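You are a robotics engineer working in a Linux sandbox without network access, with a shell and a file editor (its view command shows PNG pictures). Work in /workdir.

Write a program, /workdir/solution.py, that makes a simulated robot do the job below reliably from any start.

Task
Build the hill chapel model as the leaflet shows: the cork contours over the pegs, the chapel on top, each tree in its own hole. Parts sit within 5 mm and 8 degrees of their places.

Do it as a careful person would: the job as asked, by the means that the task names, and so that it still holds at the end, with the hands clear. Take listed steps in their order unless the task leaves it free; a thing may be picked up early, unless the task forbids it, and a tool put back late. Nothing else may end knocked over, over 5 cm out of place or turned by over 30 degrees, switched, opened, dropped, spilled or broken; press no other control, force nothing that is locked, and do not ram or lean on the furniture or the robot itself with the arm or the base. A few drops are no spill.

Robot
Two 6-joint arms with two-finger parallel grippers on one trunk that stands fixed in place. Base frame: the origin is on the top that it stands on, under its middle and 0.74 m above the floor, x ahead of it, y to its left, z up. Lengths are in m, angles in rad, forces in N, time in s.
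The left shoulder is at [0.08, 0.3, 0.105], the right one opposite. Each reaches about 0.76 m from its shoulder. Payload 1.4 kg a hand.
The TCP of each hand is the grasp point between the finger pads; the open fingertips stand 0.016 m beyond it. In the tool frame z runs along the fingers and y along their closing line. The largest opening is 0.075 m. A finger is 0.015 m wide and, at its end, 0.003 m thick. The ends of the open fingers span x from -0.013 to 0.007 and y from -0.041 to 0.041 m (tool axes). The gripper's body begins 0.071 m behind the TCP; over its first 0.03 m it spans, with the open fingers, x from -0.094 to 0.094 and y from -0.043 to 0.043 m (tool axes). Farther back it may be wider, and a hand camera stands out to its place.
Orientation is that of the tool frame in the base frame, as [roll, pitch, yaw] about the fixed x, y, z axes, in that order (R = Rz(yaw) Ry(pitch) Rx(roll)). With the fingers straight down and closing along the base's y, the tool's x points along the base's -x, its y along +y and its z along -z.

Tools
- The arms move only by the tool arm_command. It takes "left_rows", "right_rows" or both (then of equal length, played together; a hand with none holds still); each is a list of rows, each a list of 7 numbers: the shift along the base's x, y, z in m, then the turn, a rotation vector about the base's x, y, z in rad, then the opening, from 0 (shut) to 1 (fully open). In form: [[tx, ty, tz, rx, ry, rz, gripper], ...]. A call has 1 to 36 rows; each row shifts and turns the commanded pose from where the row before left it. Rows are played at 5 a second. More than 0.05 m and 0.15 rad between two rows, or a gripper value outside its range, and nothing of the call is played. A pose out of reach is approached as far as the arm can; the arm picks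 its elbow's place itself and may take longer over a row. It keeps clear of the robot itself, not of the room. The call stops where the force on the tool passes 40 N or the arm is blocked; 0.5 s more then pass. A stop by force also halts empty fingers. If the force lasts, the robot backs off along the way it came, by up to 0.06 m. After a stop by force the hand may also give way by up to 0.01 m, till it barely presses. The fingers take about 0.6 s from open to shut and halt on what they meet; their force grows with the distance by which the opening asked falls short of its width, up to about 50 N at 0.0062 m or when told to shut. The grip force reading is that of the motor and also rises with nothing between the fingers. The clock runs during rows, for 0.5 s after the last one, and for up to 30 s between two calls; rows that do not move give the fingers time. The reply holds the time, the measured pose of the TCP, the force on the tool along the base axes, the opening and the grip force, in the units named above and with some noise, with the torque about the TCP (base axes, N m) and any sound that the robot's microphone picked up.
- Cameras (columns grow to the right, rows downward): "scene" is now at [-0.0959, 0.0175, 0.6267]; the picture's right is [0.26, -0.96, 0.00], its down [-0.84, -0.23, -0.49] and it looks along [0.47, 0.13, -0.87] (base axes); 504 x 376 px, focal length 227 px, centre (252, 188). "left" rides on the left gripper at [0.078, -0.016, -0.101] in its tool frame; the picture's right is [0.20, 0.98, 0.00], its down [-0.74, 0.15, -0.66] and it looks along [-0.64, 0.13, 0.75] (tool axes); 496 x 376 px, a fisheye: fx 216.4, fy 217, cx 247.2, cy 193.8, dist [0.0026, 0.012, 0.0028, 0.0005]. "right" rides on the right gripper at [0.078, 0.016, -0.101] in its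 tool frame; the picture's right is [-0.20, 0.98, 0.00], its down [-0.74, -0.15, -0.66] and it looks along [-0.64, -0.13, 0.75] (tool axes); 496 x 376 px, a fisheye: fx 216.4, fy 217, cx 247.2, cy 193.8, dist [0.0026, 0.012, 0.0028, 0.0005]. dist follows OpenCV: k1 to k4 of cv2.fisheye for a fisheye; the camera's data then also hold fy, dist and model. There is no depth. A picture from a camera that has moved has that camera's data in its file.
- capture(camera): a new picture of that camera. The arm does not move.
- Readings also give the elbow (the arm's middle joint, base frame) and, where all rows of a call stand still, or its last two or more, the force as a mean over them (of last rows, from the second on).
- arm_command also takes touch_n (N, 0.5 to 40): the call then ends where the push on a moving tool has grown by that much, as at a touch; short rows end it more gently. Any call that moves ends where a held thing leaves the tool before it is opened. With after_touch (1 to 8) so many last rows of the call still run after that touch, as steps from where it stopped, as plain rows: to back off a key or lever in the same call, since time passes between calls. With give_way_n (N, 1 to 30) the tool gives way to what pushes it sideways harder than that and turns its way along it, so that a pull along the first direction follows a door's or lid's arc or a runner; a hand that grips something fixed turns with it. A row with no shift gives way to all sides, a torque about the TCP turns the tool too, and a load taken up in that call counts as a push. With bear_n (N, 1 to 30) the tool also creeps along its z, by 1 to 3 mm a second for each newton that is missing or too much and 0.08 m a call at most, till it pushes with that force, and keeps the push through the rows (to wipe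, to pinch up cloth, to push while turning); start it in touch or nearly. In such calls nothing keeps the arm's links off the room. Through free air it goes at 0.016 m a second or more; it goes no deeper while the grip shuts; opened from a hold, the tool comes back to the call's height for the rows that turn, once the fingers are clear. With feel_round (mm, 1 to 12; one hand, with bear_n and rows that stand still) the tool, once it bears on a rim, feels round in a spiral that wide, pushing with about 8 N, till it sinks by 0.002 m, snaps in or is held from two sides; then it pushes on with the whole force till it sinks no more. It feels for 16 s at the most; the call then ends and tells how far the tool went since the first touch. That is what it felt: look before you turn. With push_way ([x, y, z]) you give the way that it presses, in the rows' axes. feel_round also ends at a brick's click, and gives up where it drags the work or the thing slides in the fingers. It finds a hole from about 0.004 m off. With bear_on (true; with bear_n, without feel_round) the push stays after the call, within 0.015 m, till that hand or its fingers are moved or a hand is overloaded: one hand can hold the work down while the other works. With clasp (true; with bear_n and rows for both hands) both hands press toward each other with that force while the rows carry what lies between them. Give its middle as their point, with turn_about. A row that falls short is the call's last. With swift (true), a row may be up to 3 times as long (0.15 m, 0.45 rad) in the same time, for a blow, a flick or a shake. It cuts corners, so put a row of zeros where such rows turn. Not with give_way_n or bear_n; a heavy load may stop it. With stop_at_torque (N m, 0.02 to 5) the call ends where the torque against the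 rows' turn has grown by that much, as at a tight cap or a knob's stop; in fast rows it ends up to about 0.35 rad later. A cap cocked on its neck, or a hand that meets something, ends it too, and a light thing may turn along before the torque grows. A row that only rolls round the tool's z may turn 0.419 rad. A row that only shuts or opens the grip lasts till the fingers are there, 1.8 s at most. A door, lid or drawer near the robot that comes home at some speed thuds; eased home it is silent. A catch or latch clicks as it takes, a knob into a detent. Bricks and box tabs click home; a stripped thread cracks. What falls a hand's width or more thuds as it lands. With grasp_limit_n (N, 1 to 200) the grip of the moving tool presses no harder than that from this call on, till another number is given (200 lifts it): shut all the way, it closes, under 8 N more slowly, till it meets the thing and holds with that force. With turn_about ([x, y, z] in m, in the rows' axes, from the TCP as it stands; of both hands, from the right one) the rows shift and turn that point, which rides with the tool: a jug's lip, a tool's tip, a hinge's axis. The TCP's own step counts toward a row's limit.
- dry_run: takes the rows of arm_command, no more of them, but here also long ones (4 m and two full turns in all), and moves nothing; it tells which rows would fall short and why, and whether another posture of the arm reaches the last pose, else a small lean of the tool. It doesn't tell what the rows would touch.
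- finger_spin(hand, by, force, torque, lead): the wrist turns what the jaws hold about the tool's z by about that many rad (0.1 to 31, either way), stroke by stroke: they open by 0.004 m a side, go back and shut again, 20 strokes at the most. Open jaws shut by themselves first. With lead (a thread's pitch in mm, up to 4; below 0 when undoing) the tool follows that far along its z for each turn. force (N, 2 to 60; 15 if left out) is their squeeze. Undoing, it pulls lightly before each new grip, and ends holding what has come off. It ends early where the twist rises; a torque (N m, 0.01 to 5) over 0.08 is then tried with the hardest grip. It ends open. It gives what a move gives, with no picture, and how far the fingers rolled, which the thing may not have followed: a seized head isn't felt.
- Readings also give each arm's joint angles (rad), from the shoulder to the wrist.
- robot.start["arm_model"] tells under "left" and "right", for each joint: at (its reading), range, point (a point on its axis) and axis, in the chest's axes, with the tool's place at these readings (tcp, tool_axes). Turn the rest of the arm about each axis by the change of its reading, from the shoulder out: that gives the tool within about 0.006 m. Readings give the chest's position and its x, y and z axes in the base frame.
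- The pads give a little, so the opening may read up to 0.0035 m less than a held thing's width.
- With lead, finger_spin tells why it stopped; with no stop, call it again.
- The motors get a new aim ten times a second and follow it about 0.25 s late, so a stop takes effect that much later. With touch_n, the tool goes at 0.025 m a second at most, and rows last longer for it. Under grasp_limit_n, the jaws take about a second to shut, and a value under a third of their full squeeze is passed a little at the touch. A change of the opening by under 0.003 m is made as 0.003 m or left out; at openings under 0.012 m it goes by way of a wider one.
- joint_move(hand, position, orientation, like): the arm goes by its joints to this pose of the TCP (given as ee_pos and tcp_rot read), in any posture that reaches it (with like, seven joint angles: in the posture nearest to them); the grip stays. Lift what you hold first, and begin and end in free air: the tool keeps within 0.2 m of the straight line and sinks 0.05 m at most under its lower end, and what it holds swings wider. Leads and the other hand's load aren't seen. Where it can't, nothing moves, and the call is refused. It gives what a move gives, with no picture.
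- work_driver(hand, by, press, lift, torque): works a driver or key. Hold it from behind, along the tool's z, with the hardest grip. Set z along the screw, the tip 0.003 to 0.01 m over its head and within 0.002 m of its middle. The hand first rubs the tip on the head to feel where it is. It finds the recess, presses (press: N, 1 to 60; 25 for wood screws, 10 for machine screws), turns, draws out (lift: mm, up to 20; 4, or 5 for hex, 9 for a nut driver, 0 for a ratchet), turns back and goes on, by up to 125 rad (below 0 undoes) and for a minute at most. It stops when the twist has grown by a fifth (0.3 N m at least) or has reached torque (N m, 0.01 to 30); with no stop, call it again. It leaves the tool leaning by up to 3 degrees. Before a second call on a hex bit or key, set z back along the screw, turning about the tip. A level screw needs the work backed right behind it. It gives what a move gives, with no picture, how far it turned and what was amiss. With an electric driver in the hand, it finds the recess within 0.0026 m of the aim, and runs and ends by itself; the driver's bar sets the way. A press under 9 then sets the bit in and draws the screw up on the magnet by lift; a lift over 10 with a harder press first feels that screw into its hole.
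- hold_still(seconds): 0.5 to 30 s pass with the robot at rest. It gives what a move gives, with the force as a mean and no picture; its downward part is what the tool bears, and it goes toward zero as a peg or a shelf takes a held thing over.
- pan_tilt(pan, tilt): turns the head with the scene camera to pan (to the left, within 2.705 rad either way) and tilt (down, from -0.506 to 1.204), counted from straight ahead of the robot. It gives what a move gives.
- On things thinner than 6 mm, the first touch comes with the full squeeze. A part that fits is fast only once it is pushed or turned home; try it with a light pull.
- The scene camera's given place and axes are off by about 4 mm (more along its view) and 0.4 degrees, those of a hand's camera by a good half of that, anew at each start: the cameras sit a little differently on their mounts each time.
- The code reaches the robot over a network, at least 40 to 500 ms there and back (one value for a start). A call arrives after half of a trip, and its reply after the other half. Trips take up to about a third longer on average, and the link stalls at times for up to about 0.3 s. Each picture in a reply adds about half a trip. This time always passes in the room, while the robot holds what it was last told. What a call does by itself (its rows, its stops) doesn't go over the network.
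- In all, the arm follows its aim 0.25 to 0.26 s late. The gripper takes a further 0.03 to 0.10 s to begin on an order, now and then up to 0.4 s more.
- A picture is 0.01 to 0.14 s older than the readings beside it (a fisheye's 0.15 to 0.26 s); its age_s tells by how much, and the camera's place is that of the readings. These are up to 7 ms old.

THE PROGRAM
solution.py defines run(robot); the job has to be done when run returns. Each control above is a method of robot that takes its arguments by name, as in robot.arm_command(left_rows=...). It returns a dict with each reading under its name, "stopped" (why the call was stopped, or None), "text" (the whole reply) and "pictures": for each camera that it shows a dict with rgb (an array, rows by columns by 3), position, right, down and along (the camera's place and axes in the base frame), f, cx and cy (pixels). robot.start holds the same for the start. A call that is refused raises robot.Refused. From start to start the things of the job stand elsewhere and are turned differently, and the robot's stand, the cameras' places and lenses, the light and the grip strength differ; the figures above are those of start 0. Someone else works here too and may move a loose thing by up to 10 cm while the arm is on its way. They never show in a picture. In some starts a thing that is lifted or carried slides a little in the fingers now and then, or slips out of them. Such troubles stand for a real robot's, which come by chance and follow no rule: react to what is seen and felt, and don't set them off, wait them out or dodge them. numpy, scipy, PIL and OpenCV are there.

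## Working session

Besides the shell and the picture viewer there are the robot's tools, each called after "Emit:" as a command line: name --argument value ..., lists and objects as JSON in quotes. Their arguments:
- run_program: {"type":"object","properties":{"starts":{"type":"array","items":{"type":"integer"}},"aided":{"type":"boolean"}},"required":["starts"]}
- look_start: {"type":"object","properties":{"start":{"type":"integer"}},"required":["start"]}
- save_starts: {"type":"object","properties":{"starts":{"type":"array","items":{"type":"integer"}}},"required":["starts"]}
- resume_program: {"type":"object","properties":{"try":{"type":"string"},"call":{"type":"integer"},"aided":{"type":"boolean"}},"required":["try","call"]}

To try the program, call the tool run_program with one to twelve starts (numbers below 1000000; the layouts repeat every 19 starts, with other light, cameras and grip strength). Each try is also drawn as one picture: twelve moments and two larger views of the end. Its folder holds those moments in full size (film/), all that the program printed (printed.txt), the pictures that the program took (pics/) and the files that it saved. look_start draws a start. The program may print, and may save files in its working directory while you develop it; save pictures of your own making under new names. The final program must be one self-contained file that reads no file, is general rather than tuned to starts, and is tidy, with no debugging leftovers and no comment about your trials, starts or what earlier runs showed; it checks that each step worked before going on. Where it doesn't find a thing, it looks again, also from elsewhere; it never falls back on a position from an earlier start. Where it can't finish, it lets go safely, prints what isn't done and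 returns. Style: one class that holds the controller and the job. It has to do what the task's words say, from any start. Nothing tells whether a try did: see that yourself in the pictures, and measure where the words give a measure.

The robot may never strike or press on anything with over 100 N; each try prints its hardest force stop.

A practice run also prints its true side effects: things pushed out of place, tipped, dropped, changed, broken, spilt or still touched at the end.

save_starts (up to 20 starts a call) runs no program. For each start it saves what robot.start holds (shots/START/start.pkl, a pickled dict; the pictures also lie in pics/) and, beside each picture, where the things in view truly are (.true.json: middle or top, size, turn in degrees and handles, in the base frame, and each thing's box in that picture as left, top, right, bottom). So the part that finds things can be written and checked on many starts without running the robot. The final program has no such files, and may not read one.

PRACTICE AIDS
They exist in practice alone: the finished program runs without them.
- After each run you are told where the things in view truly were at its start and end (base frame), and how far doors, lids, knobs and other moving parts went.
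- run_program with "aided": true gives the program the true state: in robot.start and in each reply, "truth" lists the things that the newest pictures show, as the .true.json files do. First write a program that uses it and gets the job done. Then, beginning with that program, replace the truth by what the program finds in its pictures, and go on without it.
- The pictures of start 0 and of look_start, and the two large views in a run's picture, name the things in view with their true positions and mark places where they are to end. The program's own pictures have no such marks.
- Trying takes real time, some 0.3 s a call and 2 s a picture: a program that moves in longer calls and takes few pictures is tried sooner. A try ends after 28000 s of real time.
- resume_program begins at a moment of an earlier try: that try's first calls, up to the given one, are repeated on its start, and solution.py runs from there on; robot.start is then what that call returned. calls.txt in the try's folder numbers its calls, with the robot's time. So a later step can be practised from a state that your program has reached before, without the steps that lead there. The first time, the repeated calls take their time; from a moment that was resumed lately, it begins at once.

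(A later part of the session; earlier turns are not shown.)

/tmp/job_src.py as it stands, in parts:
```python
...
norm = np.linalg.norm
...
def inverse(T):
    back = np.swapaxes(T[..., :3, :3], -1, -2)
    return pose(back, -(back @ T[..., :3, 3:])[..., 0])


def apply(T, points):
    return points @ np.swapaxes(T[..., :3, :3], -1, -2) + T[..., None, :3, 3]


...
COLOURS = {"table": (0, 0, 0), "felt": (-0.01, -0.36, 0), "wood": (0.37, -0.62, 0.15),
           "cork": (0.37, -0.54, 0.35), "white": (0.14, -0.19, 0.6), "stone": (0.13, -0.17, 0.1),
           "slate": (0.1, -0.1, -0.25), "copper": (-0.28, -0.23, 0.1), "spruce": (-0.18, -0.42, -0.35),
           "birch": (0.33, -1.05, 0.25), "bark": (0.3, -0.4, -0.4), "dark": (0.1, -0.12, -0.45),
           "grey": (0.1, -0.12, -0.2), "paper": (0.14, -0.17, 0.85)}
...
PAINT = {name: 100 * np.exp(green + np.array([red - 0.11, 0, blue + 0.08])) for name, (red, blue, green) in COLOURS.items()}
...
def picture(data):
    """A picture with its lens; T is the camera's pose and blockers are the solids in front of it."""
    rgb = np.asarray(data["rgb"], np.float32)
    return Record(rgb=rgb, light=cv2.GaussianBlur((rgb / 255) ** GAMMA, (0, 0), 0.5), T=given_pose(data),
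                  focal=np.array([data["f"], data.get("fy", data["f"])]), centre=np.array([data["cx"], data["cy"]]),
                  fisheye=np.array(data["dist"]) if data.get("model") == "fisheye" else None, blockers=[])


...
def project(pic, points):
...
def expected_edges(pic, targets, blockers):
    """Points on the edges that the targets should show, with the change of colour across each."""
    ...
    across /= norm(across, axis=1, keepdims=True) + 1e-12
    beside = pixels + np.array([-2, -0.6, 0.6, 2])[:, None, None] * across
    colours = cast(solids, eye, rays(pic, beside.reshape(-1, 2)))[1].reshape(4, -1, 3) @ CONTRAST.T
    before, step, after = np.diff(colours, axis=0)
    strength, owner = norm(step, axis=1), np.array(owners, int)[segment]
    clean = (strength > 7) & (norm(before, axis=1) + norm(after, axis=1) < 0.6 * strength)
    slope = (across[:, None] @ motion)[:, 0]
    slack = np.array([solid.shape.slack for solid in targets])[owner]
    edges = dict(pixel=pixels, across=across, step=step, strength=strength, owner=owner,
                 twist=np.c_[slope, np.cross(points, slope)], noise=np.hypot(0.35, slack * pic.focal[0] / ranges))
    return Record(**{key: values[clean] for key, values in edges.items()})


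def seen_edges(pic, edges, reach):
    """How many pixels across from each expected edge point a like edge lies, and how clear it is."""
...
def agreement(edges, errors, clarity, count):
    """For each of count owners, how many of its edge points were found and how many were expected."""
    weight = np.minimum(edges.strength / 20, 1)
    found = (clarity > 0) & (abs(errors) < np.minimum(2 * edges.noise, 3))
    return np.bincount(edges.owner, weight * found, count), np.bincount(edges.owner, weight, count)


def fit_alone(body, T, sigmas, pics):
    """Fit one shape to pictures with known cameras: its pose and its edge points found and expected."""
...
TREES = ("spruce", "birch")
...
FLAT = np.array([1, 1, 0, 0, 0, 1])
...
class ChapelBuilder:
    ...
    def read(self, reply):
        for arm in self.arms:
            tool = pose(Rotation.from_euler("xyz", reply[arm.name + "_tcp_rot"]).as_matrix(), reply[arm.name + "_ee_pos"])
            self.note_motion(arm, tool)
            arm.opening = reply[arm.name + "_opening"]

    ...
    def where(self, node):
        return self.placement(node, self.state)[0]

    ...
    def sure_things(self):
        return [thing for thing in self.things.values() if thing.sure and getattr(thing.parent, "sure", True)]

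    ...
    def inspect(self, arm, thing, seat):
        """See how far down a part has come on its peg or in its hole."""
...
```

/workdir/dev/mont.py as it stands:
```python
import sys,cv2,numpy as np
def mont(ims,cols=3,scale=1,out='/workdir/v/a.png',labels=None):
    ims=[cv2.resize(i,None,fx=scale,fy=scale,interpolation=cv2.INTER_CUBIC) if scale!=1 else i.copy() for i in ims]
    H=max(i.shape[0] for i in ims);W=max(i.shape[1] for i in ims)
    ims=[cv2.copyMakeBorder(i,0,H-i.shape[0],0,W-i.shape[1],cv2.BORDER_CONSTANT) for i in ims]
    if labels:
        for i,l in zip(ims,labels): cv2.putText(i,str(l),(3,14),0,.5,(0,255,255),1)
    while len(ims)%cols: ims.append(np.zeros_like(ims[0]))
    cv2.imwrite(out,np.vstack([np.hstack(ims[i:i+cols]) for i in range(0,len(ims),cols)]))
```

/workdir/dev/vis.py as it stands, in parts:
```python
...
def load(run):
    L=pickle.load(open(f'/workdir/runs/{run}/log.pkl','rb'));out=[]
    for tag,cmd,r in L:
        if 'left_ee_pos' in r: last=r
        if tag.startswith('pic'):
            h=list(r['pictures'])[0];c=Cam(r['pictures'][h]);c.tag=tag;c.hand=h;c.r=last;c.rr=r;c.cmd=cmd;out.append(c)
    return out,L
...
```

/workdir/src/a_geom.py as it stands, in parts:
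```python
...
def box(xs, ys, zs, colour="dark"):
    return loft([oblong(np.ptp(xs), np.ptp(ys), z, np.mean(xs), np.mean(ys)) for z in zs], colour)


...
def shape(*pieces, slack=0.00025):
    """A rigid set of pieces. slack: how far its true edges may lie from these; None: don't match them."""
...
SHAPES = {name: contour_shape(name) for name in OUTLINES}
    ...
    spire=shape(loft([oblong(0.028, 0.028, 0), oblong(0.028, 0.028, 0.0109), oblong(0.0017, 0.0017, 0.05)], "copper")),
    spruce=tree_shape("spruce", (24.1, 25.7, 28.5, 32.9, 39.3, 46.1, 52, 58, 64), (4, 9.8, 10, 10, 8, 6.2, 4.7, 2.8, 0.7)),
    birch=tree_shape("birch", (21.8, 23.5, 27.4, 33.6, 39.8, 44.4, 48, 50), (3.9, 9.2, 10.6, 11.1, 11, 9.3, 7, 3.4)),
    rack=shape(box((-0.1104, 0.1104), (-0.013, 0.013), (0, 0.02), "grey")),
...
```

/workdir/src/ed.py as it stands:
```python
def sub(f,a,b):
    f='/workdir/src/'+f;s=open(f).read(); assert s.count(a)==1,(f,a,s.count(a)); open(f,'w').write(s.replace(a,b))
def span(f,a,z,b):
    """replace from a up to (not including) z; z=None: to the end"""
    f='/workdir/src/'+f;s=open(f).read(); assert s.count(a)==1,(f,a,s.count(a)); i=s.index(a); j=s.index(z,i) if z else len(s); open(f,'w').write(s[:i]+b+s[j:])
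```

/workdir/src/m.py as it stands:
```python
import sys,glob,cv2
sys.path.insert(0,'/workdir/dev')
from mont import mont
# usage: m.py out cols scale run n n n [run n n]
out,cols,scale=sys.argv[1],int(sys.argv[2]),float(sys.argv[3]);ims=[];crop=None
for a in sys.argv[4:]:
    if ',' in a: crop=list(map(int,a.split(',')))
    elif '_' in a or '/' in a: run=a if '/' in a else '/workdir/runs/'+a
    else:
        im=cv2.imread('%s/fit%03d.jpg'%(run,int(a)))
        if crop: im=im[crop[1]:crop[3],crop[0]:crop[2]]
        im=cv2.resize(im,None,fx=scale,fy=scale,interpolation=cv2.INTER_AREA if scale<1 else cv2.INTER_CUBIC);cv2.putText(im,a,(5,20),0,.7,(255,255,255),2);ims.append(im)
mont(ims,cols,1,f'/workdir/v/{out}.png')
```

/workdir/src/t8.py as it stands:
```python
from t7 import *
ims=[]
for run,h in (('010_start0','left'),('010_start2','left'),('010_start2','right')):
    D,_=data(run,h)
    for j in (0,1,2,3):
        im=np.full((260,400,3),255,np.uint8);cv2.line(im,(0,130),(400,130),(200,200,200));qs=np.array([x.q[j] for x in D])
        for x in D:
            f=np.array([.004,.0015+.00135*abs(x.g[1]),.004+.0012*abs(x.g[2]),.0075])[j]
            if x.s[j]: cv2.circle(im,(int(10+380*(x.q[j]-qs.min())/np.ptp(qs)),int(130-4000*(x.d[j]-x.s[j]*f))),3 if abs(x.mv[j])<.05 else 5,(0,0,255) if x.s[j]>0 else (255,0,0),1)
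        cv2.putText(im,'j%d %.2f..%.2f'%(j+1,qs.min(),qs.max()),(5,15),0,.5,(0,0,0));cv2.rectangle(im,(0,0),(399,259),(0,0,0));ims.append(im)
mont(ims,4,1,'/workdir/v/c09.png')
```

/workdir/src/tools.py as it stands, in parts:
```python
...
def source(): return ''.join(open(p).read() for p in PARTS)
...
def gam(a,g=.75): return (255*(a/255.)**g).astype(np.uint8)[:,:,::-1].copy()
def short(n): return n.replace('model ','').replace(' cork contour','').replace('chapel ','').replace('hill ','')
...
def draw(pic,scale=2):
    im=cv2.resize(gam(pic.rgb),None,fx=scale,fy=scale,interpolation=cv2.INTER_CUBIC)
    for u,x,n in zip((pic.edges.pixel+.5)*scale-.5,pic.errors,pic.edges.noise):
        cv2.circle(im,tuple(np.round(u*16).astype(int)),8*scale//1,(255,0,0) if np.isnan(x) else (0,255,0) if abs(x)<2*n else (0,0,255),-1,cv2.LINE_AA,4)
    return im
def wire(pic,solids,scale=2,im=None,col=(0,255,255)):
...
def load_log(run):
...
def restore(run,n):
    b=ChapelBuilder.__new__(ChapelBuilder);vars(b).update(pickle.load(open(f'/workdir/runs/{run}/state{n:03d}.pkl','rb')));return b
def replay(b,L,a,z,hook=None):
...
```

View /workdir/v/c12.png

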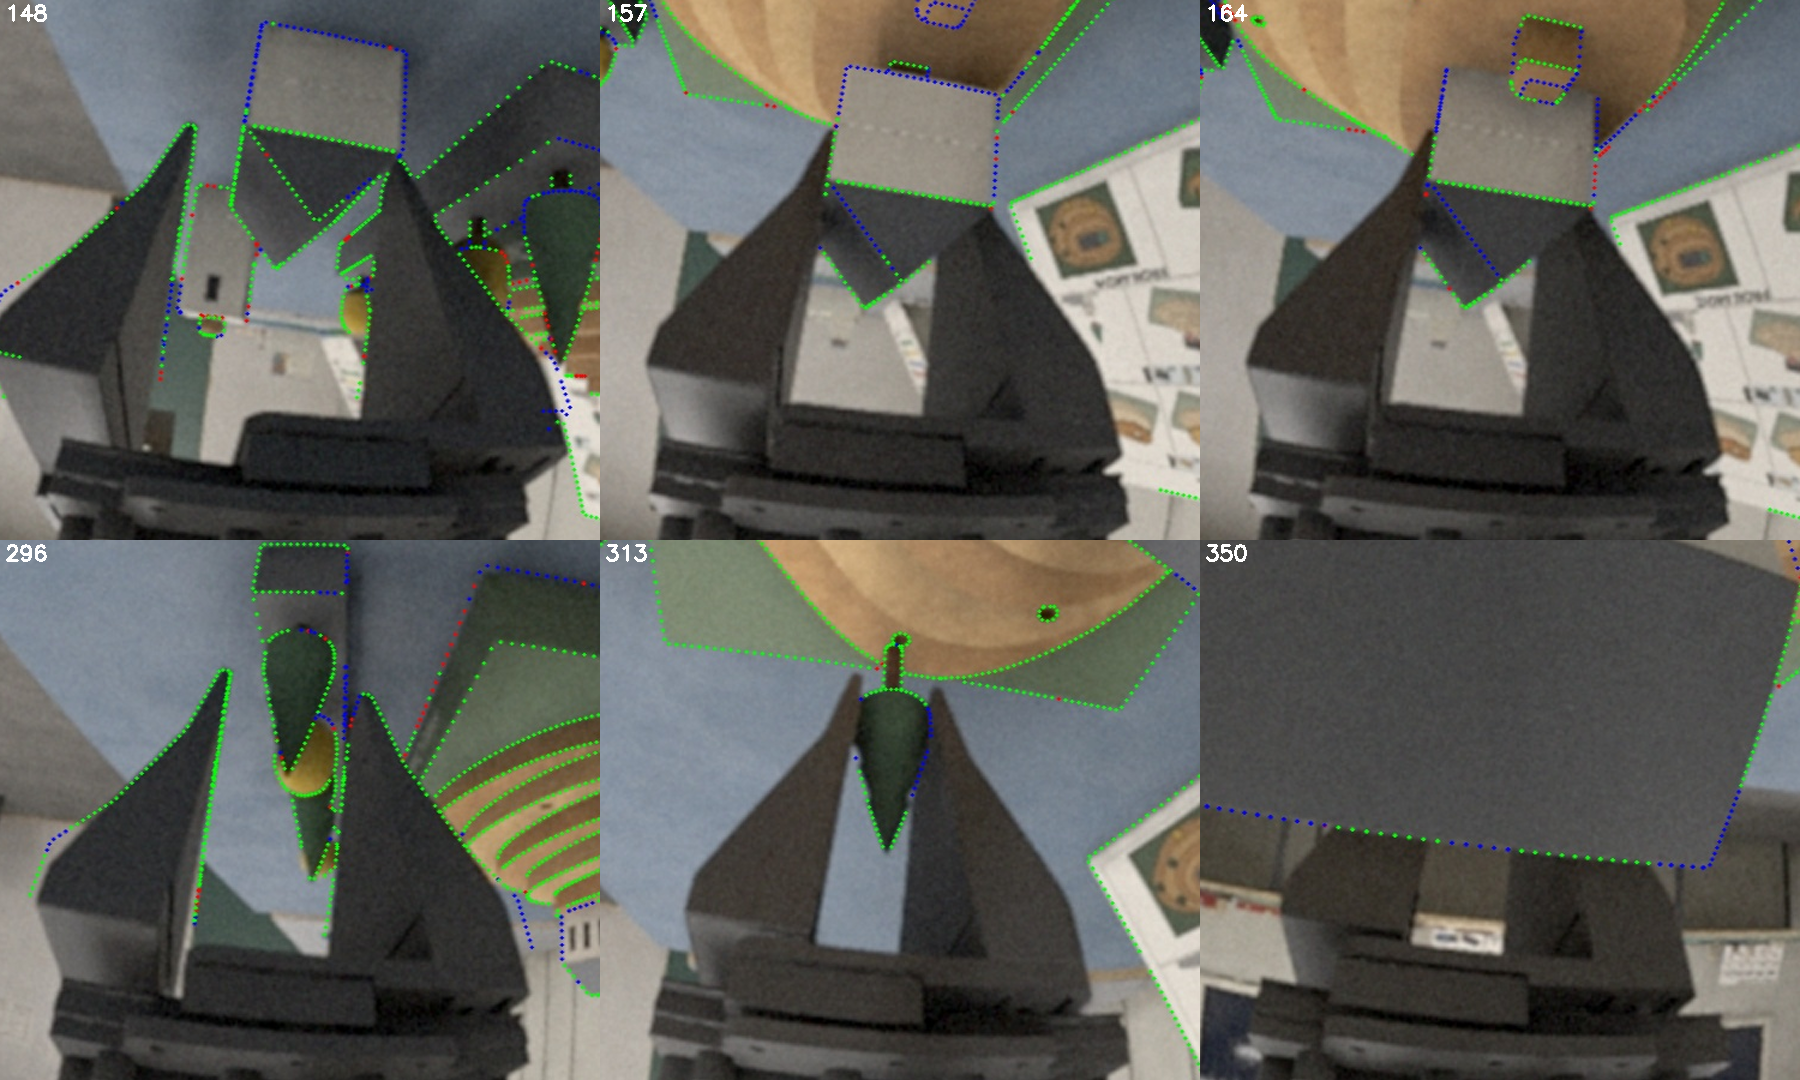

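```bash
cd /workdir/src; export OMP_NUM_THREADS=1; python3 - <<'E'
from tools import *
L=pickle.load(open('/workdir/runs/013_start0/log.pkl','rb'))
for n,(name,kw,r) in enumerate(L):
    if name=='arm_command':
        for h in ('left','right'):
            rows=kw.get(h+'_rows')
            if rows and len(rows)==1 and rows[0][6]==0: print(n,h,r[h+'_opening'],r[h+'_grasp_force'],r['time']-L[n-1][2].get('time',0),'next',L[n+1][2].get(h+'_opening'))
print(L[299][2]['text'])
E
sed -n '410,424p;456,470p' /workdir/runs/013_start0/log.txt | cut -c1-150 | sed 's/   */ /g' | grep -v settle;  python3 m.py c13 4 0.9 013_start0 250,100,750,650 302 306 373 377 382 417 421 426
```

```text
18 left 0.0347 49.9 1.5999999999999943 next 0.0347
40 left 0.0494 49.9 1.5999999999999943 next 0.0494
60 left 0.0443 49.8 1.5999999999999943 next 0.0443
87 left 0.0387 50.1 1.5999999999999943 next 0.0387
111 right 0.053 49.9 1.5999999999999943 next 0.053
129 left 0.0528 50.0 1.5999999999999943 next 0.0528
152 left 0.0318 49.7 1.5999999999999943 next 0.0318
220 left 0.0322 49.7 1.6000000000000227 next 0.0322
248 right 0.0272 49.6 1.1000000000000227 next 0.0272
275 left 0.0272 50.6 1.6000000000000227 next 0.0272
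299 left 0.027 50.5 1.1000000000000227 next 0.0362
308 left 0.0187 49.7 1.1000000000000227 next 0.0187
345 left 0.0203 49.7 1.1000000000000227 next 0.0203
375 left 0.027 49.7 1.1000000000000227 next 0.0362
385 left 0.0187 50.1 1.2000000000000455 next 0.0187
419 left 0.028 50.0 1.1000000000000227 next 0.036
431 left 0.0186 49.8 1.1999999999999318 next 0.0186
467 left 0.0206 49.5 1.1000000000000227 next 0.0206
time: 441.8
left_ee_pos: [0.4192, 0.0864, 0.0362]
left_tcp_rot: [3.124, 0.455, -2.576]
left_contact_force: [-1.0, -0.9, 3.2]
left_mean force: [0.25, -0.54, 2.36]
left_wrist_torque: [-0.2, -0.1, 0.06]
left_opening: 0.027
left_grasp_force: 50.5
left_joint angles: [0.614, 0.508, 0.0, 1.534, 0.932, 1.997, 1.147]
left_elbow: [0.1808, 0.214, 0.336]
right_ee_pos: [0.2869, -0.298, 0.3762]
right_tcp_rot: [-3.14, 0.841, -3.134]
right_contact_force: [0.9, 0.3, 0.2]
right_mean force: [0.56, 0.59, 0.89]
right_wrist_torque: [-0.03, -0.03, -0.01]
right_opening: 0.0382
right_grasp_force: 0.0
right_joint angles: [0.014, -0.304, 0.0, 1.115, 1.491, 1.578, 0.003]
right_elbow: [0.001, -0.301, 0.3569]
left joints allow a turn about the tool's z of: [3.316, -0.873]
chest position: [0.0, 0.0, 0.1049]
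chest axes: [[1.0, 0.0, 0.0], [0.0, 1.0, 0.0], [0.0, 0.0, 1.0]]
head pan, tilt: [0.265, 1.059]
369 544 take left spruce 2
370 553 travel left True [-23.7 31.8 66.9 68. 20.8 -54. ] err [ 2.7 20.3 -28.7 11.7 2.3 2.1]
371 553 look 0.79 rack 24/137 spruce 2 28/33 nave 17/72 | upd -0.2 1.5 0.1 -0.2 0.1 -0.0
372 556 glide -0.8 -1.2 0.1 -0.1 0.2 -0.1 F [-0. -1. 1.] open 36.3
373 556 look 0.85 rack 19/55 spruce 2 40/46 nave 45/77 | upd -0.0 -0.0 -0.2 -0.1 0.0 0.0
374 558 glide -1.1 -0.6 0.4 -0.1 0.2 -0.2 F [-1. -1. 2.] open 36.3
377 563 glide 1.8 3.6 -1.8 -0.0 0.3 0.4 F [ 4. -1. -1.] open 36.2
378 563 look 0.84 rack 27/48 spruce 2 31/35 nave 14/72 | upd 0.7 1.3 -2.4 -1.6 0.3 -0.0
378 563 take -> False
378 563 plan left at [-5.3 0. 35.2] z [ 0.4 0. -0.9] spot None
378 563 take left spruce 2
379 568 travel left True [-20.2 25.6 76.5 56.6 4.5 -7.9] err [-2.3 -9.6 14.9 -8.4 4.1 -1.6]
380 568 look 0.80 small 23/47 spruce 2 46/46 nave 10/46 | upd 0.2 0.4 0.3 0.5 0.9 -1.2
413 614 take left spruce 3
414 621 travel left True [-18.3 36.7 59.3 69.2 19.5 -48.3] err [ 2.2 -7.3 4.5 2. -3.9 -2.8]
415 621 look 0.81 large 65/110 spruce 3 38/39 birch 2 20/57 nave 25/87 | upd -0.5 1.4 0.3 -0.1 0.1 -0.1
416 623 glide -0.4 -0.6 1.9 0.0 0.0 0.1 F [-0. -1. 1.] open 35.5
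417 623 look 0.83 rack 33/64 spruce 3 49/54 birch 2 38/66 nave 20/49 | upd 0.1 0.1 -0.4 -0.0 -0.0 0.0
418 625 glide -1.1 0.1 -0.9 0.0 0.1 0.1 F [ 1. -1. 1.] open 35.5
421 629 glide 1.7 3.4 -0.6 -0.1 0.2 0.1 F [-4. 2. -3.] open 36.0
422 629 look 0.81 rack 25/42 spruce 3 39/39 birch 2 22/56 nave 32/87 | upd 1.4 0.3 -2.7 0.0 1.2 -0.4
422 629 take -> False
422 629 plan left at [-5.3 0. 35.2] z [ 0.4 0. -0.9] spot None
422 629 take left spruce 3
423 634 travel left True [-15.3 31.3 67.9 59.7 6.7 -17.4] err [ -3. -10.2 17.4 -16.1 4.6 -5.6]
424 634 look 0.79 small 33/59 spruce 3 44/45 nave 8/35 | upd 0.3 1.0 0.8 -0.3 0.3 0.3[ WARN:0@0.024] global loadsave.cpp:275 findDecoder imread_('/workdir/runs/013_start0/fit377.jpg'): can't open/read file: check file path/integrity
Traceback (most recent call last):
  File "/workdir/src/m.py", line 11, in <module>
    if crop: im=im[crop[1]:crop[3],crop[0]:crop[2]]
                ~~^^^^^^^^^^^^^^^^^^^^^^^^^^^^^^^^^
TypeError: 'NoneType' object is not subscriptable
```

View /workdir/v/c13.png

```text
The path /workdir/v/c13.png does not exist. Please provide a valid path.
```

```bash
cd /workdir/src; export OMP_NUM_THREADS=1; python3 - <<'E'
from tools import *
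L=pickle.load(open('/workdir/runs/013_start0/log.pkl','rb'))
for n in (157,164,296,302,306,311,313,315,326,336,348,359,369):
    print(n,[(short(t['name']),t['centre'],t['foot_top_z'],t.get('yaw'),t['size']) for t in L[n][2]['truth'] if short(t['name']) in (('nave',) if n<200 else ('spruce',) if n<340 else ('birch',))][:3])
print(L[313][2]['truth'][0])
E
ls /workdir/runs/013_start0/state*; ls /workdir/dev
```

```text
157 [('nave', [0.384, 0.268, 0.121], [0.099, 0.144], 42.0, [0.065, 0.034, 0.044])]
164 [('nave', [0.387, 0.27, 0.102], [0.08, 0.124], 42.0, [0.065, 0.034, 0.044])]
296 [('spruce', [0.418, 0.086, 0.036], [0.004, 0.068], 45.0, [0.02, 0.02, 0.064]), ('spruce', [0.484, 0.152, 0.036], [0.004, 0.068], 45.0, [0.02, 0.02, 0.064]), ('spruce', [0.518, 0.185, 0.036], [0.004, 0.068], 45.0, [0.02, 0.02, 0.064])]
302 [('spruce', [0.418, 0.086, 0.036], [0.004, 0.068], 45.0, [0.02, 0.02, 0.064]), ('spruce', [0.484, 0.152, 0.036], [0.004, 0.068], 45.0, [0.02, 0.02, 0.064]), ('spruce', [0.518, 0.185, 0.036], [0.004, 0.068], 45.0, [0.02, 0.02, 0.064])]
306 [('spruce', [0.418, 0.086, 0.036], [0.004, 0.068], 45.0, [0.02, 0.02, 0.064]), ('spruce', [0.484, 0.152, 0.036], [0.004, 0.068], 45.0, [0.02, 0.02, 0.064]), ('spruce', [0.518, 0.185, 0.036], [0.004, 0.068], 45.0, [0.02, 0.02, 0.064])]
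311 [('spruce', [0.48, 0.317, 0.132], [0.1, 0.165], 85.0, [0.02, 0.02, 0.064]), ('spruce', [0.484, 0.152, 0.036], [0.004, 0.068], 45.0, [0.02, 0.02, 0.064]), ('spruce', [0.518, 0.185, 0.036], [0.004, 0.068], 45.0, [0.02, 0.02, 0.064])]
313 [('spruce', [0.49, 0.325, 0.079], [0.046, 0.112], 85.0, [0.02, 0.02, 0.064]), ('spruce', [0.484, 0.152, 0.036], [0.004, 0.068], 45.0, [0.02, 0.02, 0.064]), ('spruce', [0.518, 0.185, 0.036], [0.004, 0.068], 45.0, [0.02, 0.02, 0.064])]
315 [('spruce', [0.491, 0.329, 0.071], [0.038, 0.105], 90.0, [0.02, 0.02, 0.064]), ('spruce', [0.484, 0.152, 0.036], [0.004, 0.068], 45.0, [0.02, 0.02, 0.064]), ('spruce', [0.518, 0.185, 0.036], [0.004, 0.068], 45.0, [0.02, 0.02, 0.064])]
326 [('spruce', [0.49, 0.329, 0.062], [0.029, 0.095], 86.0, [0.02, 0.02, 0.064]), ('spruce', [0.484, 0.152, 0.036], [0.004, 0.068], 45.0, [0.02, 0.02, 0.064]), ('spruce', [0.518, 0.185, 0.036], [0.004, 0.068], 45.0, [0.02, 0.02, 0.064])]
336 [('spruce', [0.489, 0.326, 0.062], [0.03, 0.094], 86.0, [0.02, 0.02, 0.064]), ('spruce', [0.484, 0.152, 0.036], [0.004, 0.068], 45.0, [0.02, 0.02, 0.064]), ('spruce', [0.518, 0.185, 0.036], [0.004, 0.068], 45.0, [0.02, 0.02, 0.064])]
348 [('birch', [0.451, 0.119, 0.029], [0.004, 0.054], 45.0, [0.022, 0.022, 0.05]), ('birch', [0.454, 0.23, 0.126], [0.101, 0.151], -4.0, [0.022, 0.022, 0.05])]
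359 [('birch', [0.451, 0.119, 0.029], [0.004, 0.054], 45.0, [0.022, 0.022, 0.05]), ('birch', [0.46, 0.222, 0.055], [0.029, 0.081], -4.0, [0.022, 0.022, 0.05])]
369 [('birch', [0.451, 0.119, 0.029], [0.004, 0.054], 45.0, [0.022, 0.022, 0.05]), ('birch', [0.46, 0.222, 0.055], [0.029, 0.081], -5.0, [0.022, 0.022, 0.05])]
{'name': 'hill model baseboard', 'centre': [0.408, 0.264, 0.046], 'size': [0.25, 0.176, 0.092], 'yaw': 41.0, 'tilt': 0, 'foot_top_z': [0.0, 0.092]}
/workdir/runs/013_start0/state009.pkl
/workdir/runs/013_start0/state021.pkl
/workdir/runs/013_start0/state033.pkl
/workdir/runs/013_start0/state043.pkl
/workdir/runs/013_start0/state054.pkl
/workdir/runs/013_start0/state063.pkl
/workdir/runs/013_start0/state079.pkl
/workdir/runs/013_start0/state090.pkl
/workdir/runs/013_start0/state102.pkl
/workdir/runs/013_start0/state114.pkl
/workdir/runs/013_start0/state132.pkl
/workdir/runs/013_start0/state144.pkl
/workdir/runs/013_start0/state155.pkl
/workdir/runs/013_start0/state207.pkl
/workdir/runs/013_start0/state223.pkl
/workdir/runs/013_start0/state237.pkl
/workdir/runs/013_start0/state251.pkl
/workdir/runs/013_start0/state268.pkl
/workdir/runs/013_start0/state278.pkl
/workdir/runs/013_start0/state292.pkl
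/workdir/runs/013_start0/state311.pkl
/workdir/runs/013_start0/state336.pkl
/workdir/runs/013_start0/state348.pkl
/workdir/runs/013_start0/state369.pkl
/workdir/runs/013_start0/state390.pkl
/workdir/runs/013_start0/state413.pkl
/workdir/runs/013_start0/state436.pkl
/workdir/runs/013_start0/state461.pkl
/workdir/runs/013_start0/state470.pkl
ba.py
ba1.pkl
ba2.pkl
ba2.py
base.py
cols.py
ctl.py
e1.py
e2.py
e3.py
e4.py
fing.py
fit.py
init.pkl
init_shapes.py
kerr.py
kin.py
mont.py
s1.pkl
s1.py
shapes.py
t1.py
t2.py
vis.py
```

```bash
cd /workdir/src; export OMP_NUM_THREADS=1; cat > t6.py <<'E'
from tools import *
import tools
src=source().replace("edges = dict(pixel=pixels,","edges = dict(point=points, pixel=pixels,")
exec(compile(src,'x','exec'),vars(tools));from tools import *
run='013_start0';L=load_log(run);out={'spruce':[],'birch':[]};ims=[]
print([(n,[t['tilt'] for t in L[n][2]['truth'] if 'spruce' in t['name']]) for n in (311,313,315,326,336)])
def hook(n,pic,r):
    things=b.sure_things()
    for k,t in enumerate(things):
        if t.kind in TREES and t.parent is b.rack:
            m=(pic.edges.owner==k)&np.isfinite(pic.errors);T=b.where(t)
            if m.sum()<20: continue
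            P=pic.edges.point[m];l=apply(inverse(T),P);ax=apply(T,np.c_[0*l[:,:2],np.clip(l[:,2],.03,.044)*(l[:,2]>.0215)+l[:,2]*(l[:,2]<=.0215)])
            sg=np.sign(((pic.edges.pixel[m]-project(pic,ax))*pic.edges.across[m]).sum(1));rg=norm(P-pic.T[:3,3],axis=1)
            out[t.kind]+=list(np.c_[l[:,2]*1e3,sg*pic.errors[m]*rg/217*1e3,sg*pic.errors[m],rg])
for a,z in ((144,148),(292,298),(336,340),(369,373),(413,417),(461,465)):
    b=restore(run,a);replay(b,L,a,z,hook)
for k,v in out.items():
    v=np.array(v);print(k)
    for lo in range(0,66,3):
        m=(v[:,0]>=lo)&(v[:,0]<lo+3)
        if m.sum()>3: print(lo,m.sum(),np.percentile(v[m,1],[25,50,75]).round(2),np.median(v[m,2]).round(2))
b=restore(run,292)
def h2(n,pic,r): ims.append(cv2.resize(gam(pic.rgb)[130:330,200:320],None,fx=5,fy=5,interpolation=cv2.INTER_CUBIC));ims.append(draw(pic,5)[650:1650,1000:1600])
replay(b,L,292,294);replay(b,L,294,296,h2)
ims.append(cv2.resize(gam(L[313][2]['pictures']['left']['rgb'])[130:330,200:320],None,fx=5,fy=5,interpolation=cv2.INTER_CUBIC))
mont(ims,3,1,'/workdir/v/c13.png')
E
python3 t6.py
```

```text
[(311, [3, 0, 0]), (313, [6, 0, 0]), (315, [7, 0, 0]), (326, [6, 0, 0]), (336, [0, 0, 0])]
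spruce
18 5 [-0.15  0.04  0.08] 0.06
24 149 [0.16 0.25 0.39] 0.36
27 50 [-0.11  0.02  0.1 ] 0.02
30 67 [-0.07  0.02  0.09] 0.03
33 33 [0.15 0.19 0.3 ] 0.3
36 39 [-0.11  0.07  0.19] 0.1
39 24 [0.12 0.33 0.45] 0.41
42 37 [0.32 0.45 0.54] 0.64
45 27 [0.07 0.2  0.33] 0.31
48 36 [-0.12  0.09  0.3 ] 0.14
51 30 [0.38 0.6  0.68] 0.9
54 33 [0.41 0.54 0.65] 0.77
57 36 [0.28 0.41 0.61] 0.64
60 36 [0.3  0.47 0.58] 0.6
63 16 [0.21 0.43 0.55] 0.58
birch
21 24 [-1.46 -1.23 -1.02] -1.55
24 23 [-0.91 -0.75 -0.49] -1.06
27 50 [-0.35 -0.18  0.02] -0.2
30 28 [-0.18 -0.03  0.12] -0.04
33 25 [-0.23 -0.07  0.  ] -0.11
36 30 [-0.25 -0.08  0.03] -0.11
39 81 [-0.16 -0.08  0.03] -0.13
42 76 [-0.11 -0.    0.07] -0.01
45 47 [0.02 0.13 0.24] 0.15
48 61 [-0.19 -0.09  0.  ] -0.11
```

View /workdir/v/c13.png

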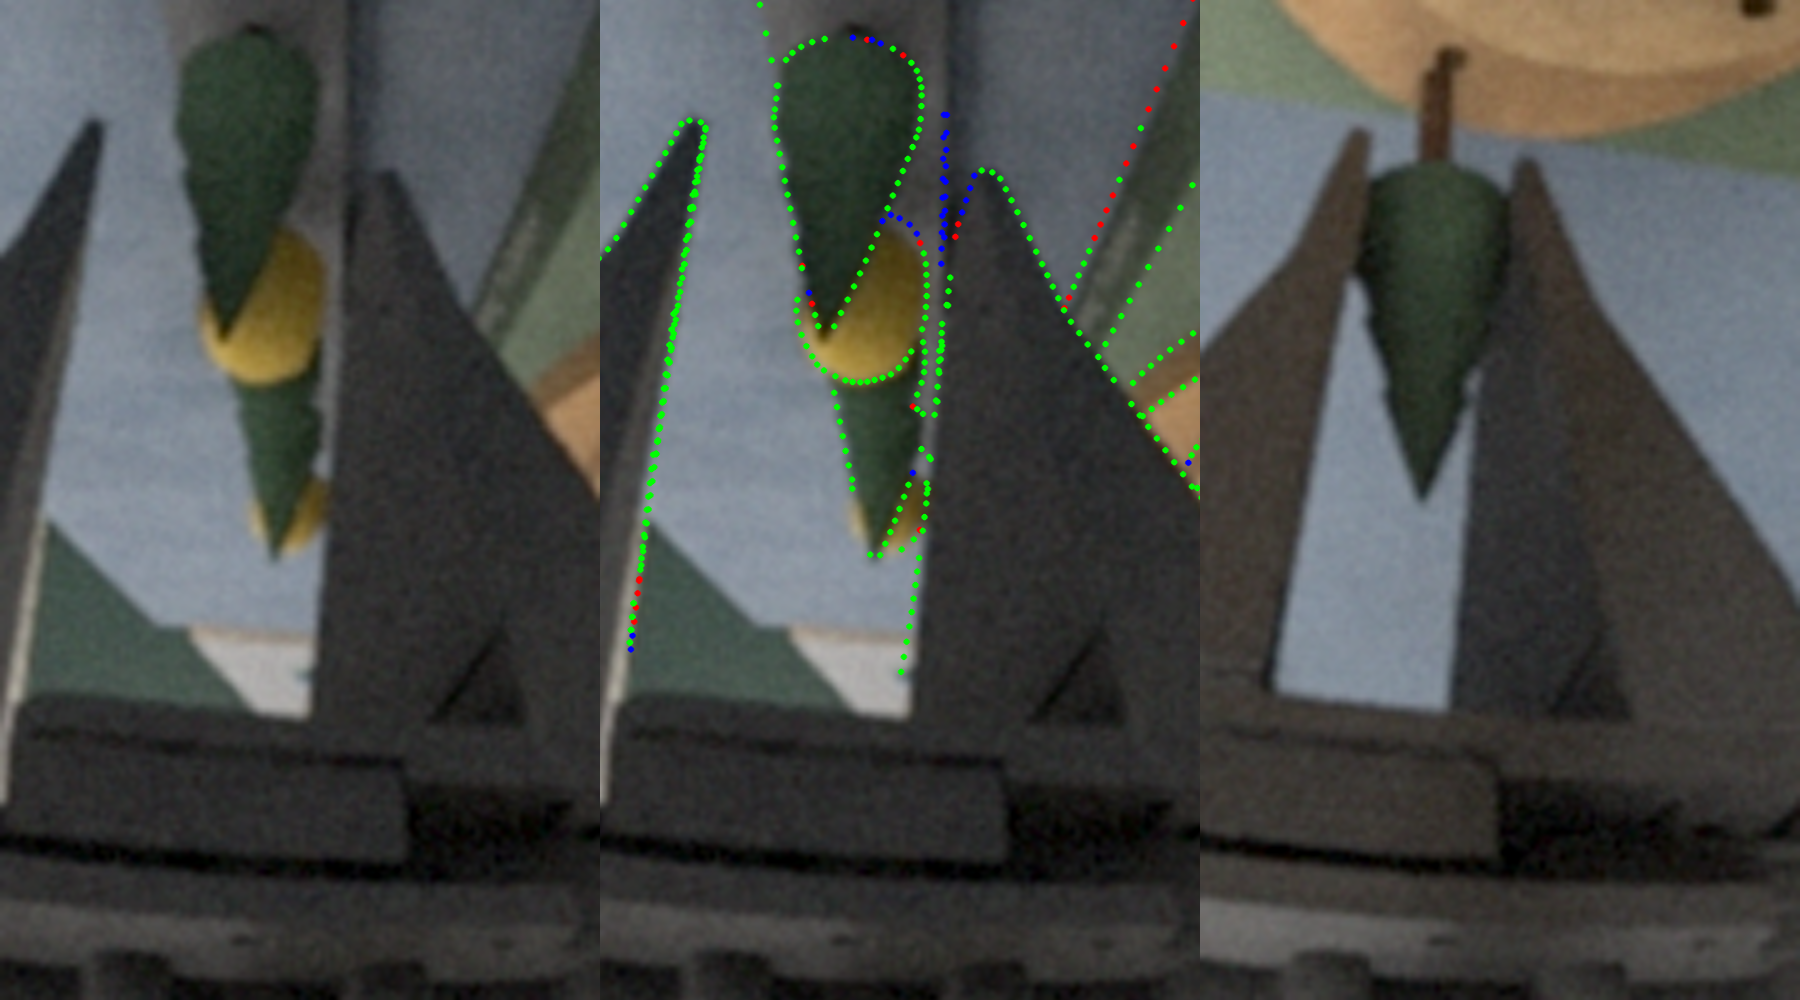

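```bash
cd /workdir/src; export OMP_NUM_THREADS=1; python3 - <<'E'
from ed import *
sub('a_geom.py','(24.1, 25.7, 28.5, 32.9, 39.3, 46.1, 52, 58, 64), (4, 9.8, 10, 10, 8, 6.2, 4.7, 2.8, 0.7))','(23.8, 25.4, 28.5, 32.9, 42, 52, 58, 64.3), (4, 9.9, 10.05, 10.15, 7.85, 5.2, 3.25, 1.1))')
sub('a_geom.py','(21.8, 23.5, 27.4, 33.6, 39.8, 44.4, 48, 50), (3.9, 9.2, 10.6, 11.1, 11, 9.3, 7, 3.4))','(23.2, 24.8, 28, 33.6, 39.8, 44.4, 48, 50), (3.9, 8.9, 10.5, 11, 10.9, 9.3, 7, 3.4))')
E
cat > t7.py <<'E'
from tools import *
import tools
run='013_start0';L=load_log(run);P=[]
def hook(n,pic,r): P.append((n,pic,{t.name:Record(shape=t.shape,T=b.where(t)) for t in b.sure_things()}))
for a,z in ((9,16),(102,110),(144,148),(155,164),(237,246),(268,273),(292,306),(336,340),(369,373),(413,417),(461,465)):
    b=restore(run,a)
    for t in b.things.values(): t.shape=SHAPES[t.kind]
    replay(b,L,a,z,hook)
def pics(name): return [Record(**{**vars(p),'blockers':p.blockers+[s for k,s in S.items() if k!=name]}) for n,p,S in P]
T=P[-1][2]['rack'].T
for w in (.024,.026,.028,.03):
    print(w,[(h,'%d/%d'%fit_alone(shape(box((-0.1104, 0.1104), (-w/2,w/2), (0, h), "grey")),T,FLAT*.0005,pics('rack'))[1:]) for h in (.018,.02,.022,.024,.026)])
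ims=[wire(p,[S['rack']],2) for n,p,S in P if n in (146,273,304,338,380,463)]
mont(ims,2,1,'/workdir/v/c14.png')
E
python3 t7.py
```

```text
0.024 [(0.018, '1133/2063'), (0.02, '1065/2137'), (0.022, '941/2115'), (0.024, '773/2144'), (0.026, '568/2016')]
0.026 [(0.018, '1303/2172'), (0.02, '1654/2199'), (0.022, '1338/2234'), (0.024, '903/2196'), (0.026, '725/2093')]
0.028 [(0.018, '944/2372'), (0.02, '1142/2253'), (0.022, '1266/2314'), (0.024, '917/2344'), (0.026, '821/2248')]
0.03 [(0.018, '1090/2219'), (0.02, '989/2336'), (0.022, '999/2409'), (0.024, '708/2421'), (0.026, '957/2237')]
```

View /workdir/v/c14.png

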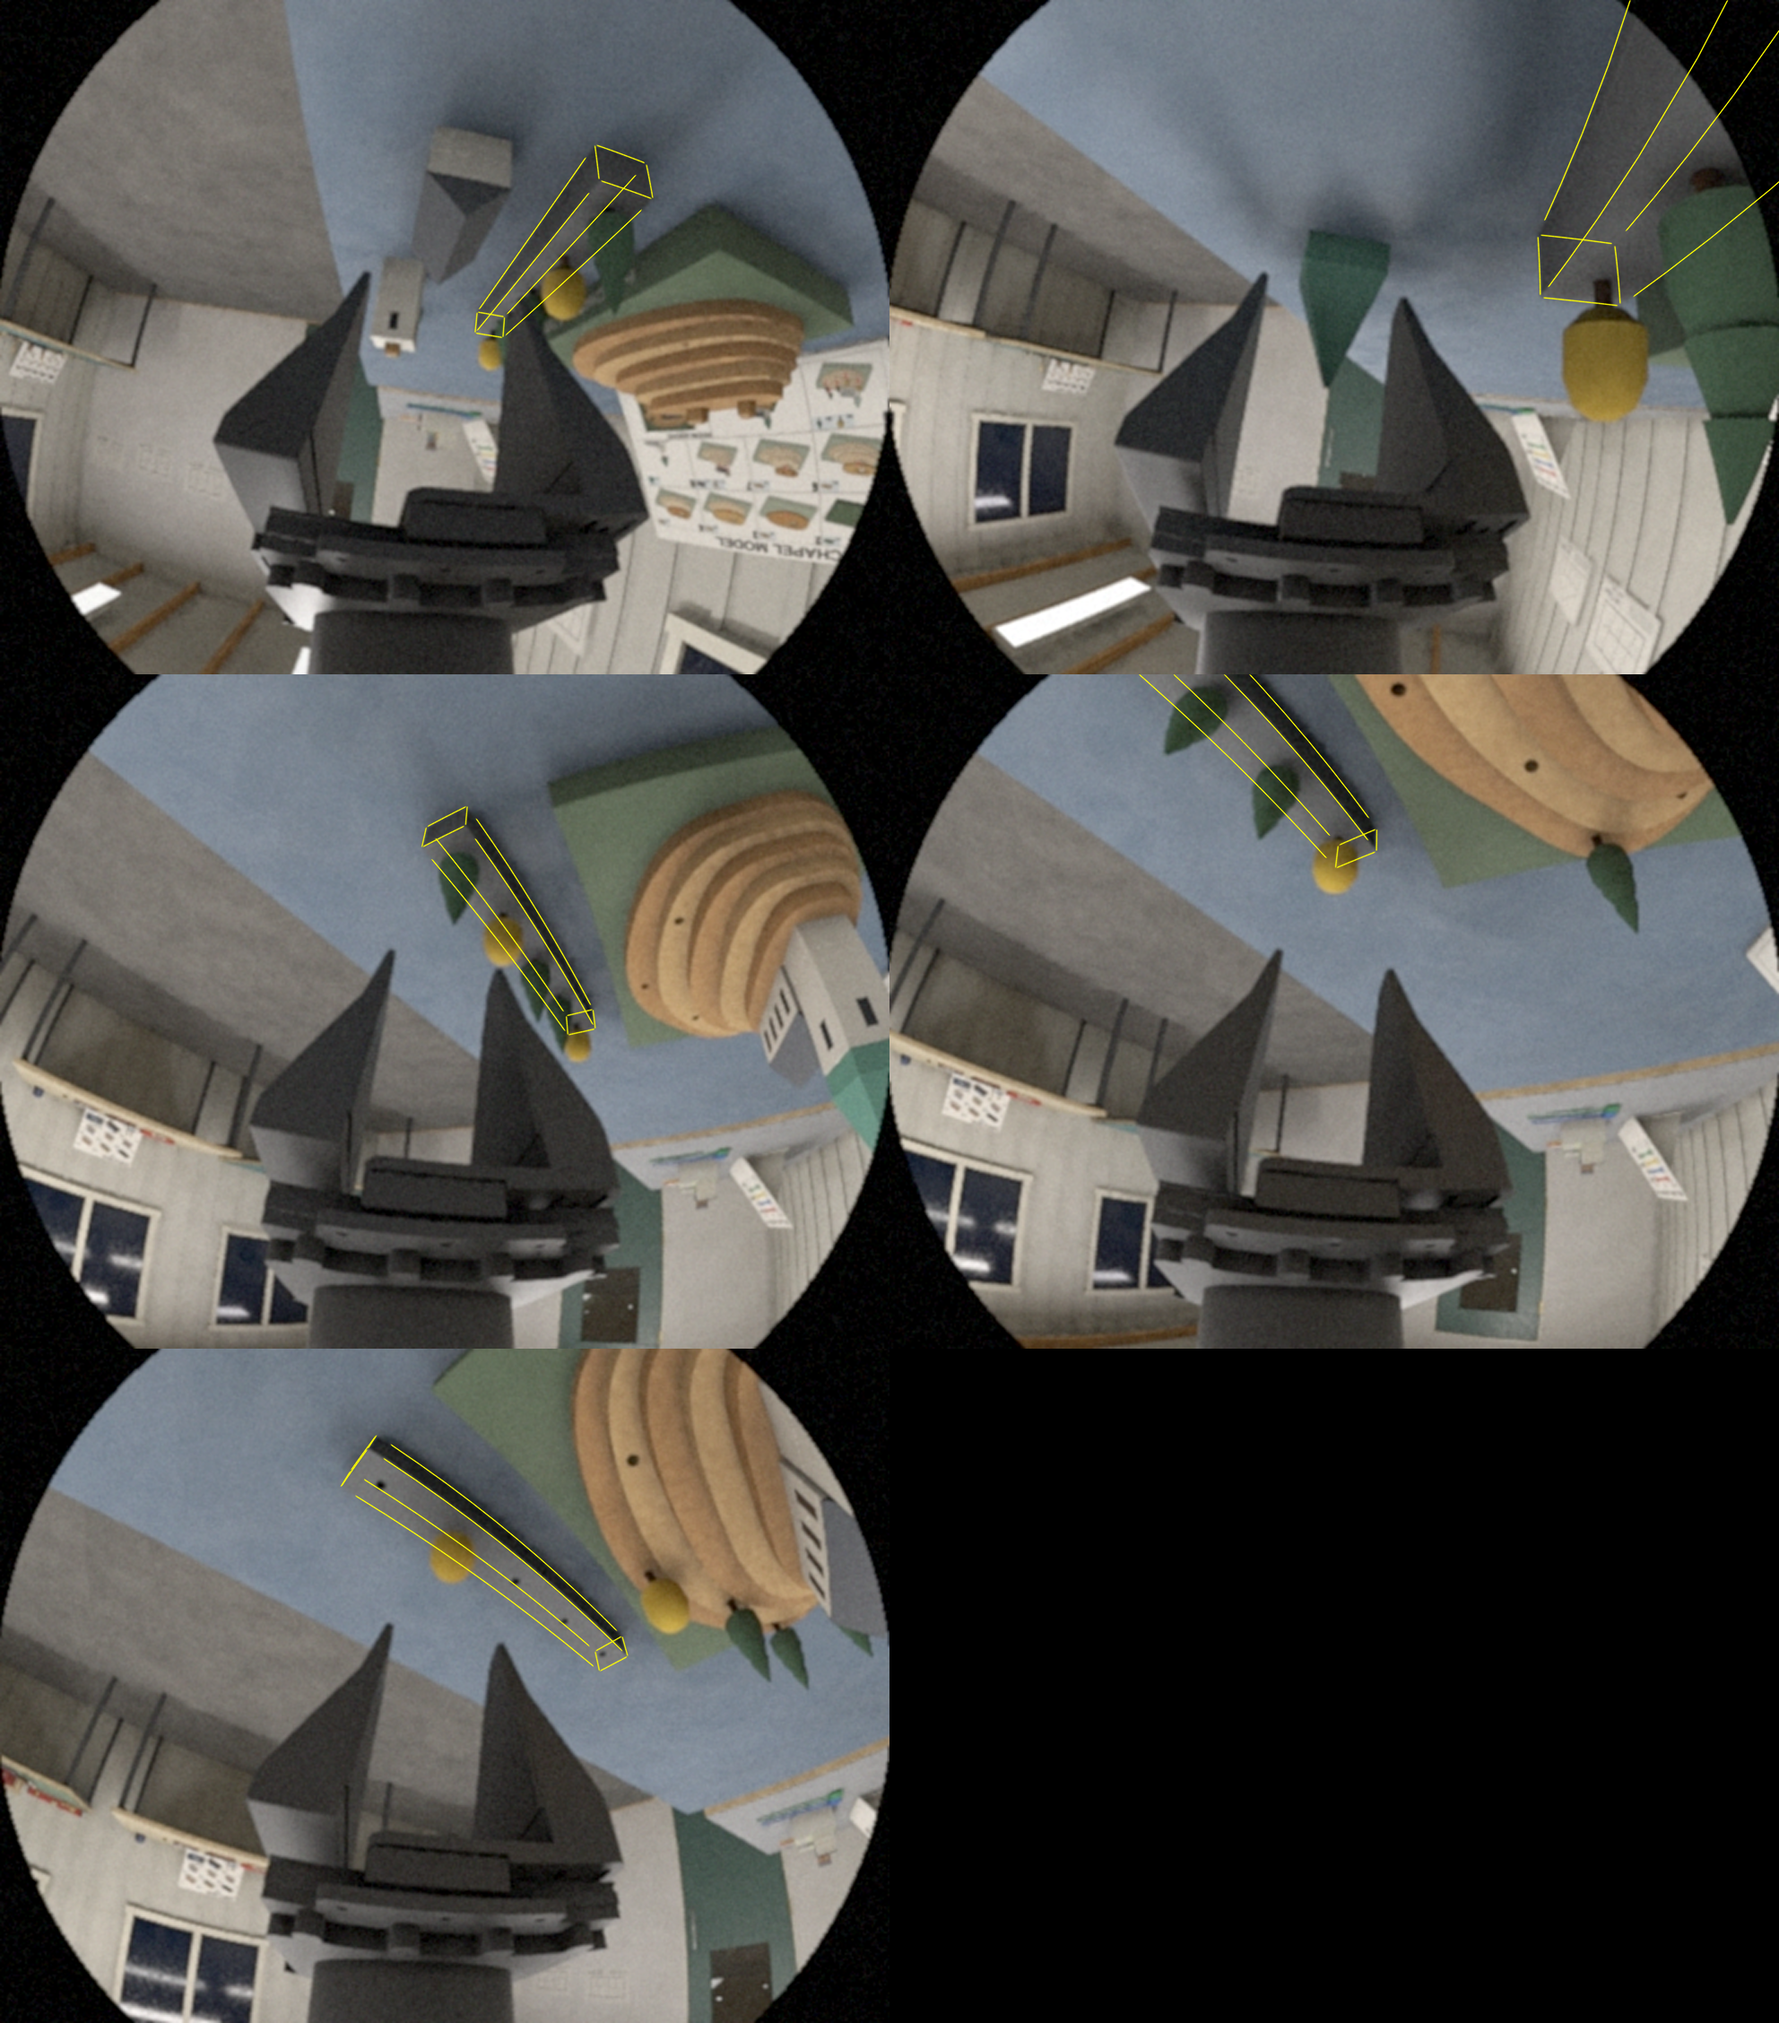

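```bash
cd /workdir/src; export OMP_NUM_THREADS=1; python3 - <<'E'
s=open('t7.py').read();s=s[:s.index("T=P[-1]")]
s+='''
def score(name):
    f=e=0
    for (n,p,S),q in zip(P,pics(name)):
        if name in S:
            ed=expected_edges(q,[S[name]],q.blockers)
            if len(ed.owner):
                er,cl=seen_edges(q,ed,np.maximum(2,2.5*ed.noise));a,c=agreement(ed,er,cl,1);f+=a[0];e+=c[0]
    return '%d/%d %.2f'%(f,e,f/e)
def paint(c,red,blue,green): PAINT[c]=100*np.exp(green+np.array([red-.11,0,blue+.08]))
for c,name,vals in (('stone','nave',(.1,.3,.45,.6,.75)),('slate','nave',(-.5,-.4,-.25,-.1)),('white','tower',(.45,.6,.75,.9)),('copper','spire',(-.2,-.1,.1,.3)),('grey','rack',(-.4,-.3,-.2,0))):
    r=[]
    for v in vals: paint(c,*COLOURS[c][:2],v);r.append(score(name))
    print(c,list(zip(vals,r)));best=vals[int(np.argmax([float(x.split()[1]) for x in r]))];paint(c,*COLOURS[c][:2],best)
'''
open('t8.py','w').write(s)
E
python3 t8.py
```

```text
stone [(0.1, '679/1321 0.51'), (0.3, '792/1409 0.56'), (0.45, '1082/1661 0.65'), (0.6, '1228/1790 0.69'), (0.75, '1249/1792 0.70')]
slate [(-0.5, '1228/1767 0.69'), (-0.4, '1236/1777 0.70'), (-0.25, '1249/1792 0.70'), (-0.1, '1236/1790 0.69')]
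white [(0.45, '581/940 0.62'), (0.6, '619/907 0.68'), (0.75, '631/865 0.73'), (0.9, '658/921 0.71')]
copper [(-0.2, '419/488 0.86'), (-0.1, '456/524 0.87'), (0.1, '476/532 0.89'), (0.3, '503/542 0.93')]
grey [(-0.4, '1513/2335 0.65'), (-0.3, '1607/2400 0.67'), (-0.2, '1613/2195 0.74'), (0, '1592/2072 0.77')]
```

```bash
cd /workdir/src; export OMP_NUM_THREADS=1; python3 - <<'E'
s=open('t8.py').read();s=s[:s.index("for c,name,vals")]
s+='''
import inspect
code=inspect.getsource(cast)
for sh in (.55,.62,.7,.78):
    exec(code.replace('0.55 + 0.45','%f + %f'%(sh,1-sh)),vars(tools))
    paint('stone',.13,-.17,.5);paint('white',.14,-.19,.65);paint('copper',-.28,-.23,.2);paint('grey',.1,-.12,-.1)
    print(sh,[(n,score(n)) for n in ('nave','tower','spire','rack','baseboard','largest','medium','smallest','spruce 3','birch 1')])
'''
open('t9.py','w').write(s)
E
python3 t9.py
```

```text
0.55 [('nave', '1126/1702 0.66'), ('tower', '661/904 0.73'), ('spire', '487/537 0.91'), ('rack', '1584/2106 0.75'), ('baseboard', '1959/2581 0.76'), ('largest', '2936/3105 0.95'), ('medium', '1473/1642 0.90'), ('smallest', '1554/1690 0.92'), ('spruce 3', '734/857 0.86'), ('birch 1', '515/581 0.89')]
0.62 [('nave', '1227/1778 0.69'), ('tower', '678/912 0.74'), ('spire', '488/530 0.92'), ('rack', '1602/2106 0.76'), ('baseboard', '1970/2567 0.77'), ('largest', '2927/3106 0.94'), ('medium', '1499/1642 0.91'), ('smallest', '1572/1690 0.93'), ('spruce 3', '739/871 0.85'), ('birch 1', '512/585 0.88')]
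0.7 [('nave', '1243/1777 0.70'), ('tower', '669/945 0.71'), ('spire', '456/490 0.93'), ('rack', '1487/1979 0.75'), ('baseboard', '1875/2440 0.77'), ('largest', '2844/3122 0.91'), ('medium', '1523/1645 0.93'), ('smallest', '1585/1704 0.93'), ('spruce 3', '741/880 0.84'), ('birch 1', '511/586 0.87')]
0.78 [('nave', '1216/1740 0.70'), ('tower', '655/948 0.69'), ('spire', '456/488 0.93'), ('rack', '1373/2006 0.68'), ('baseboard', '1731/2282 0.76'), ('largest', '2650/3162 0.84'), ('medium', '1542/1645 0.94'), ('smallest', '1591/1705 0.93'), ('spruce 3', '740/880 0.84'), ('birch 1', '511/592 0.86')]
```

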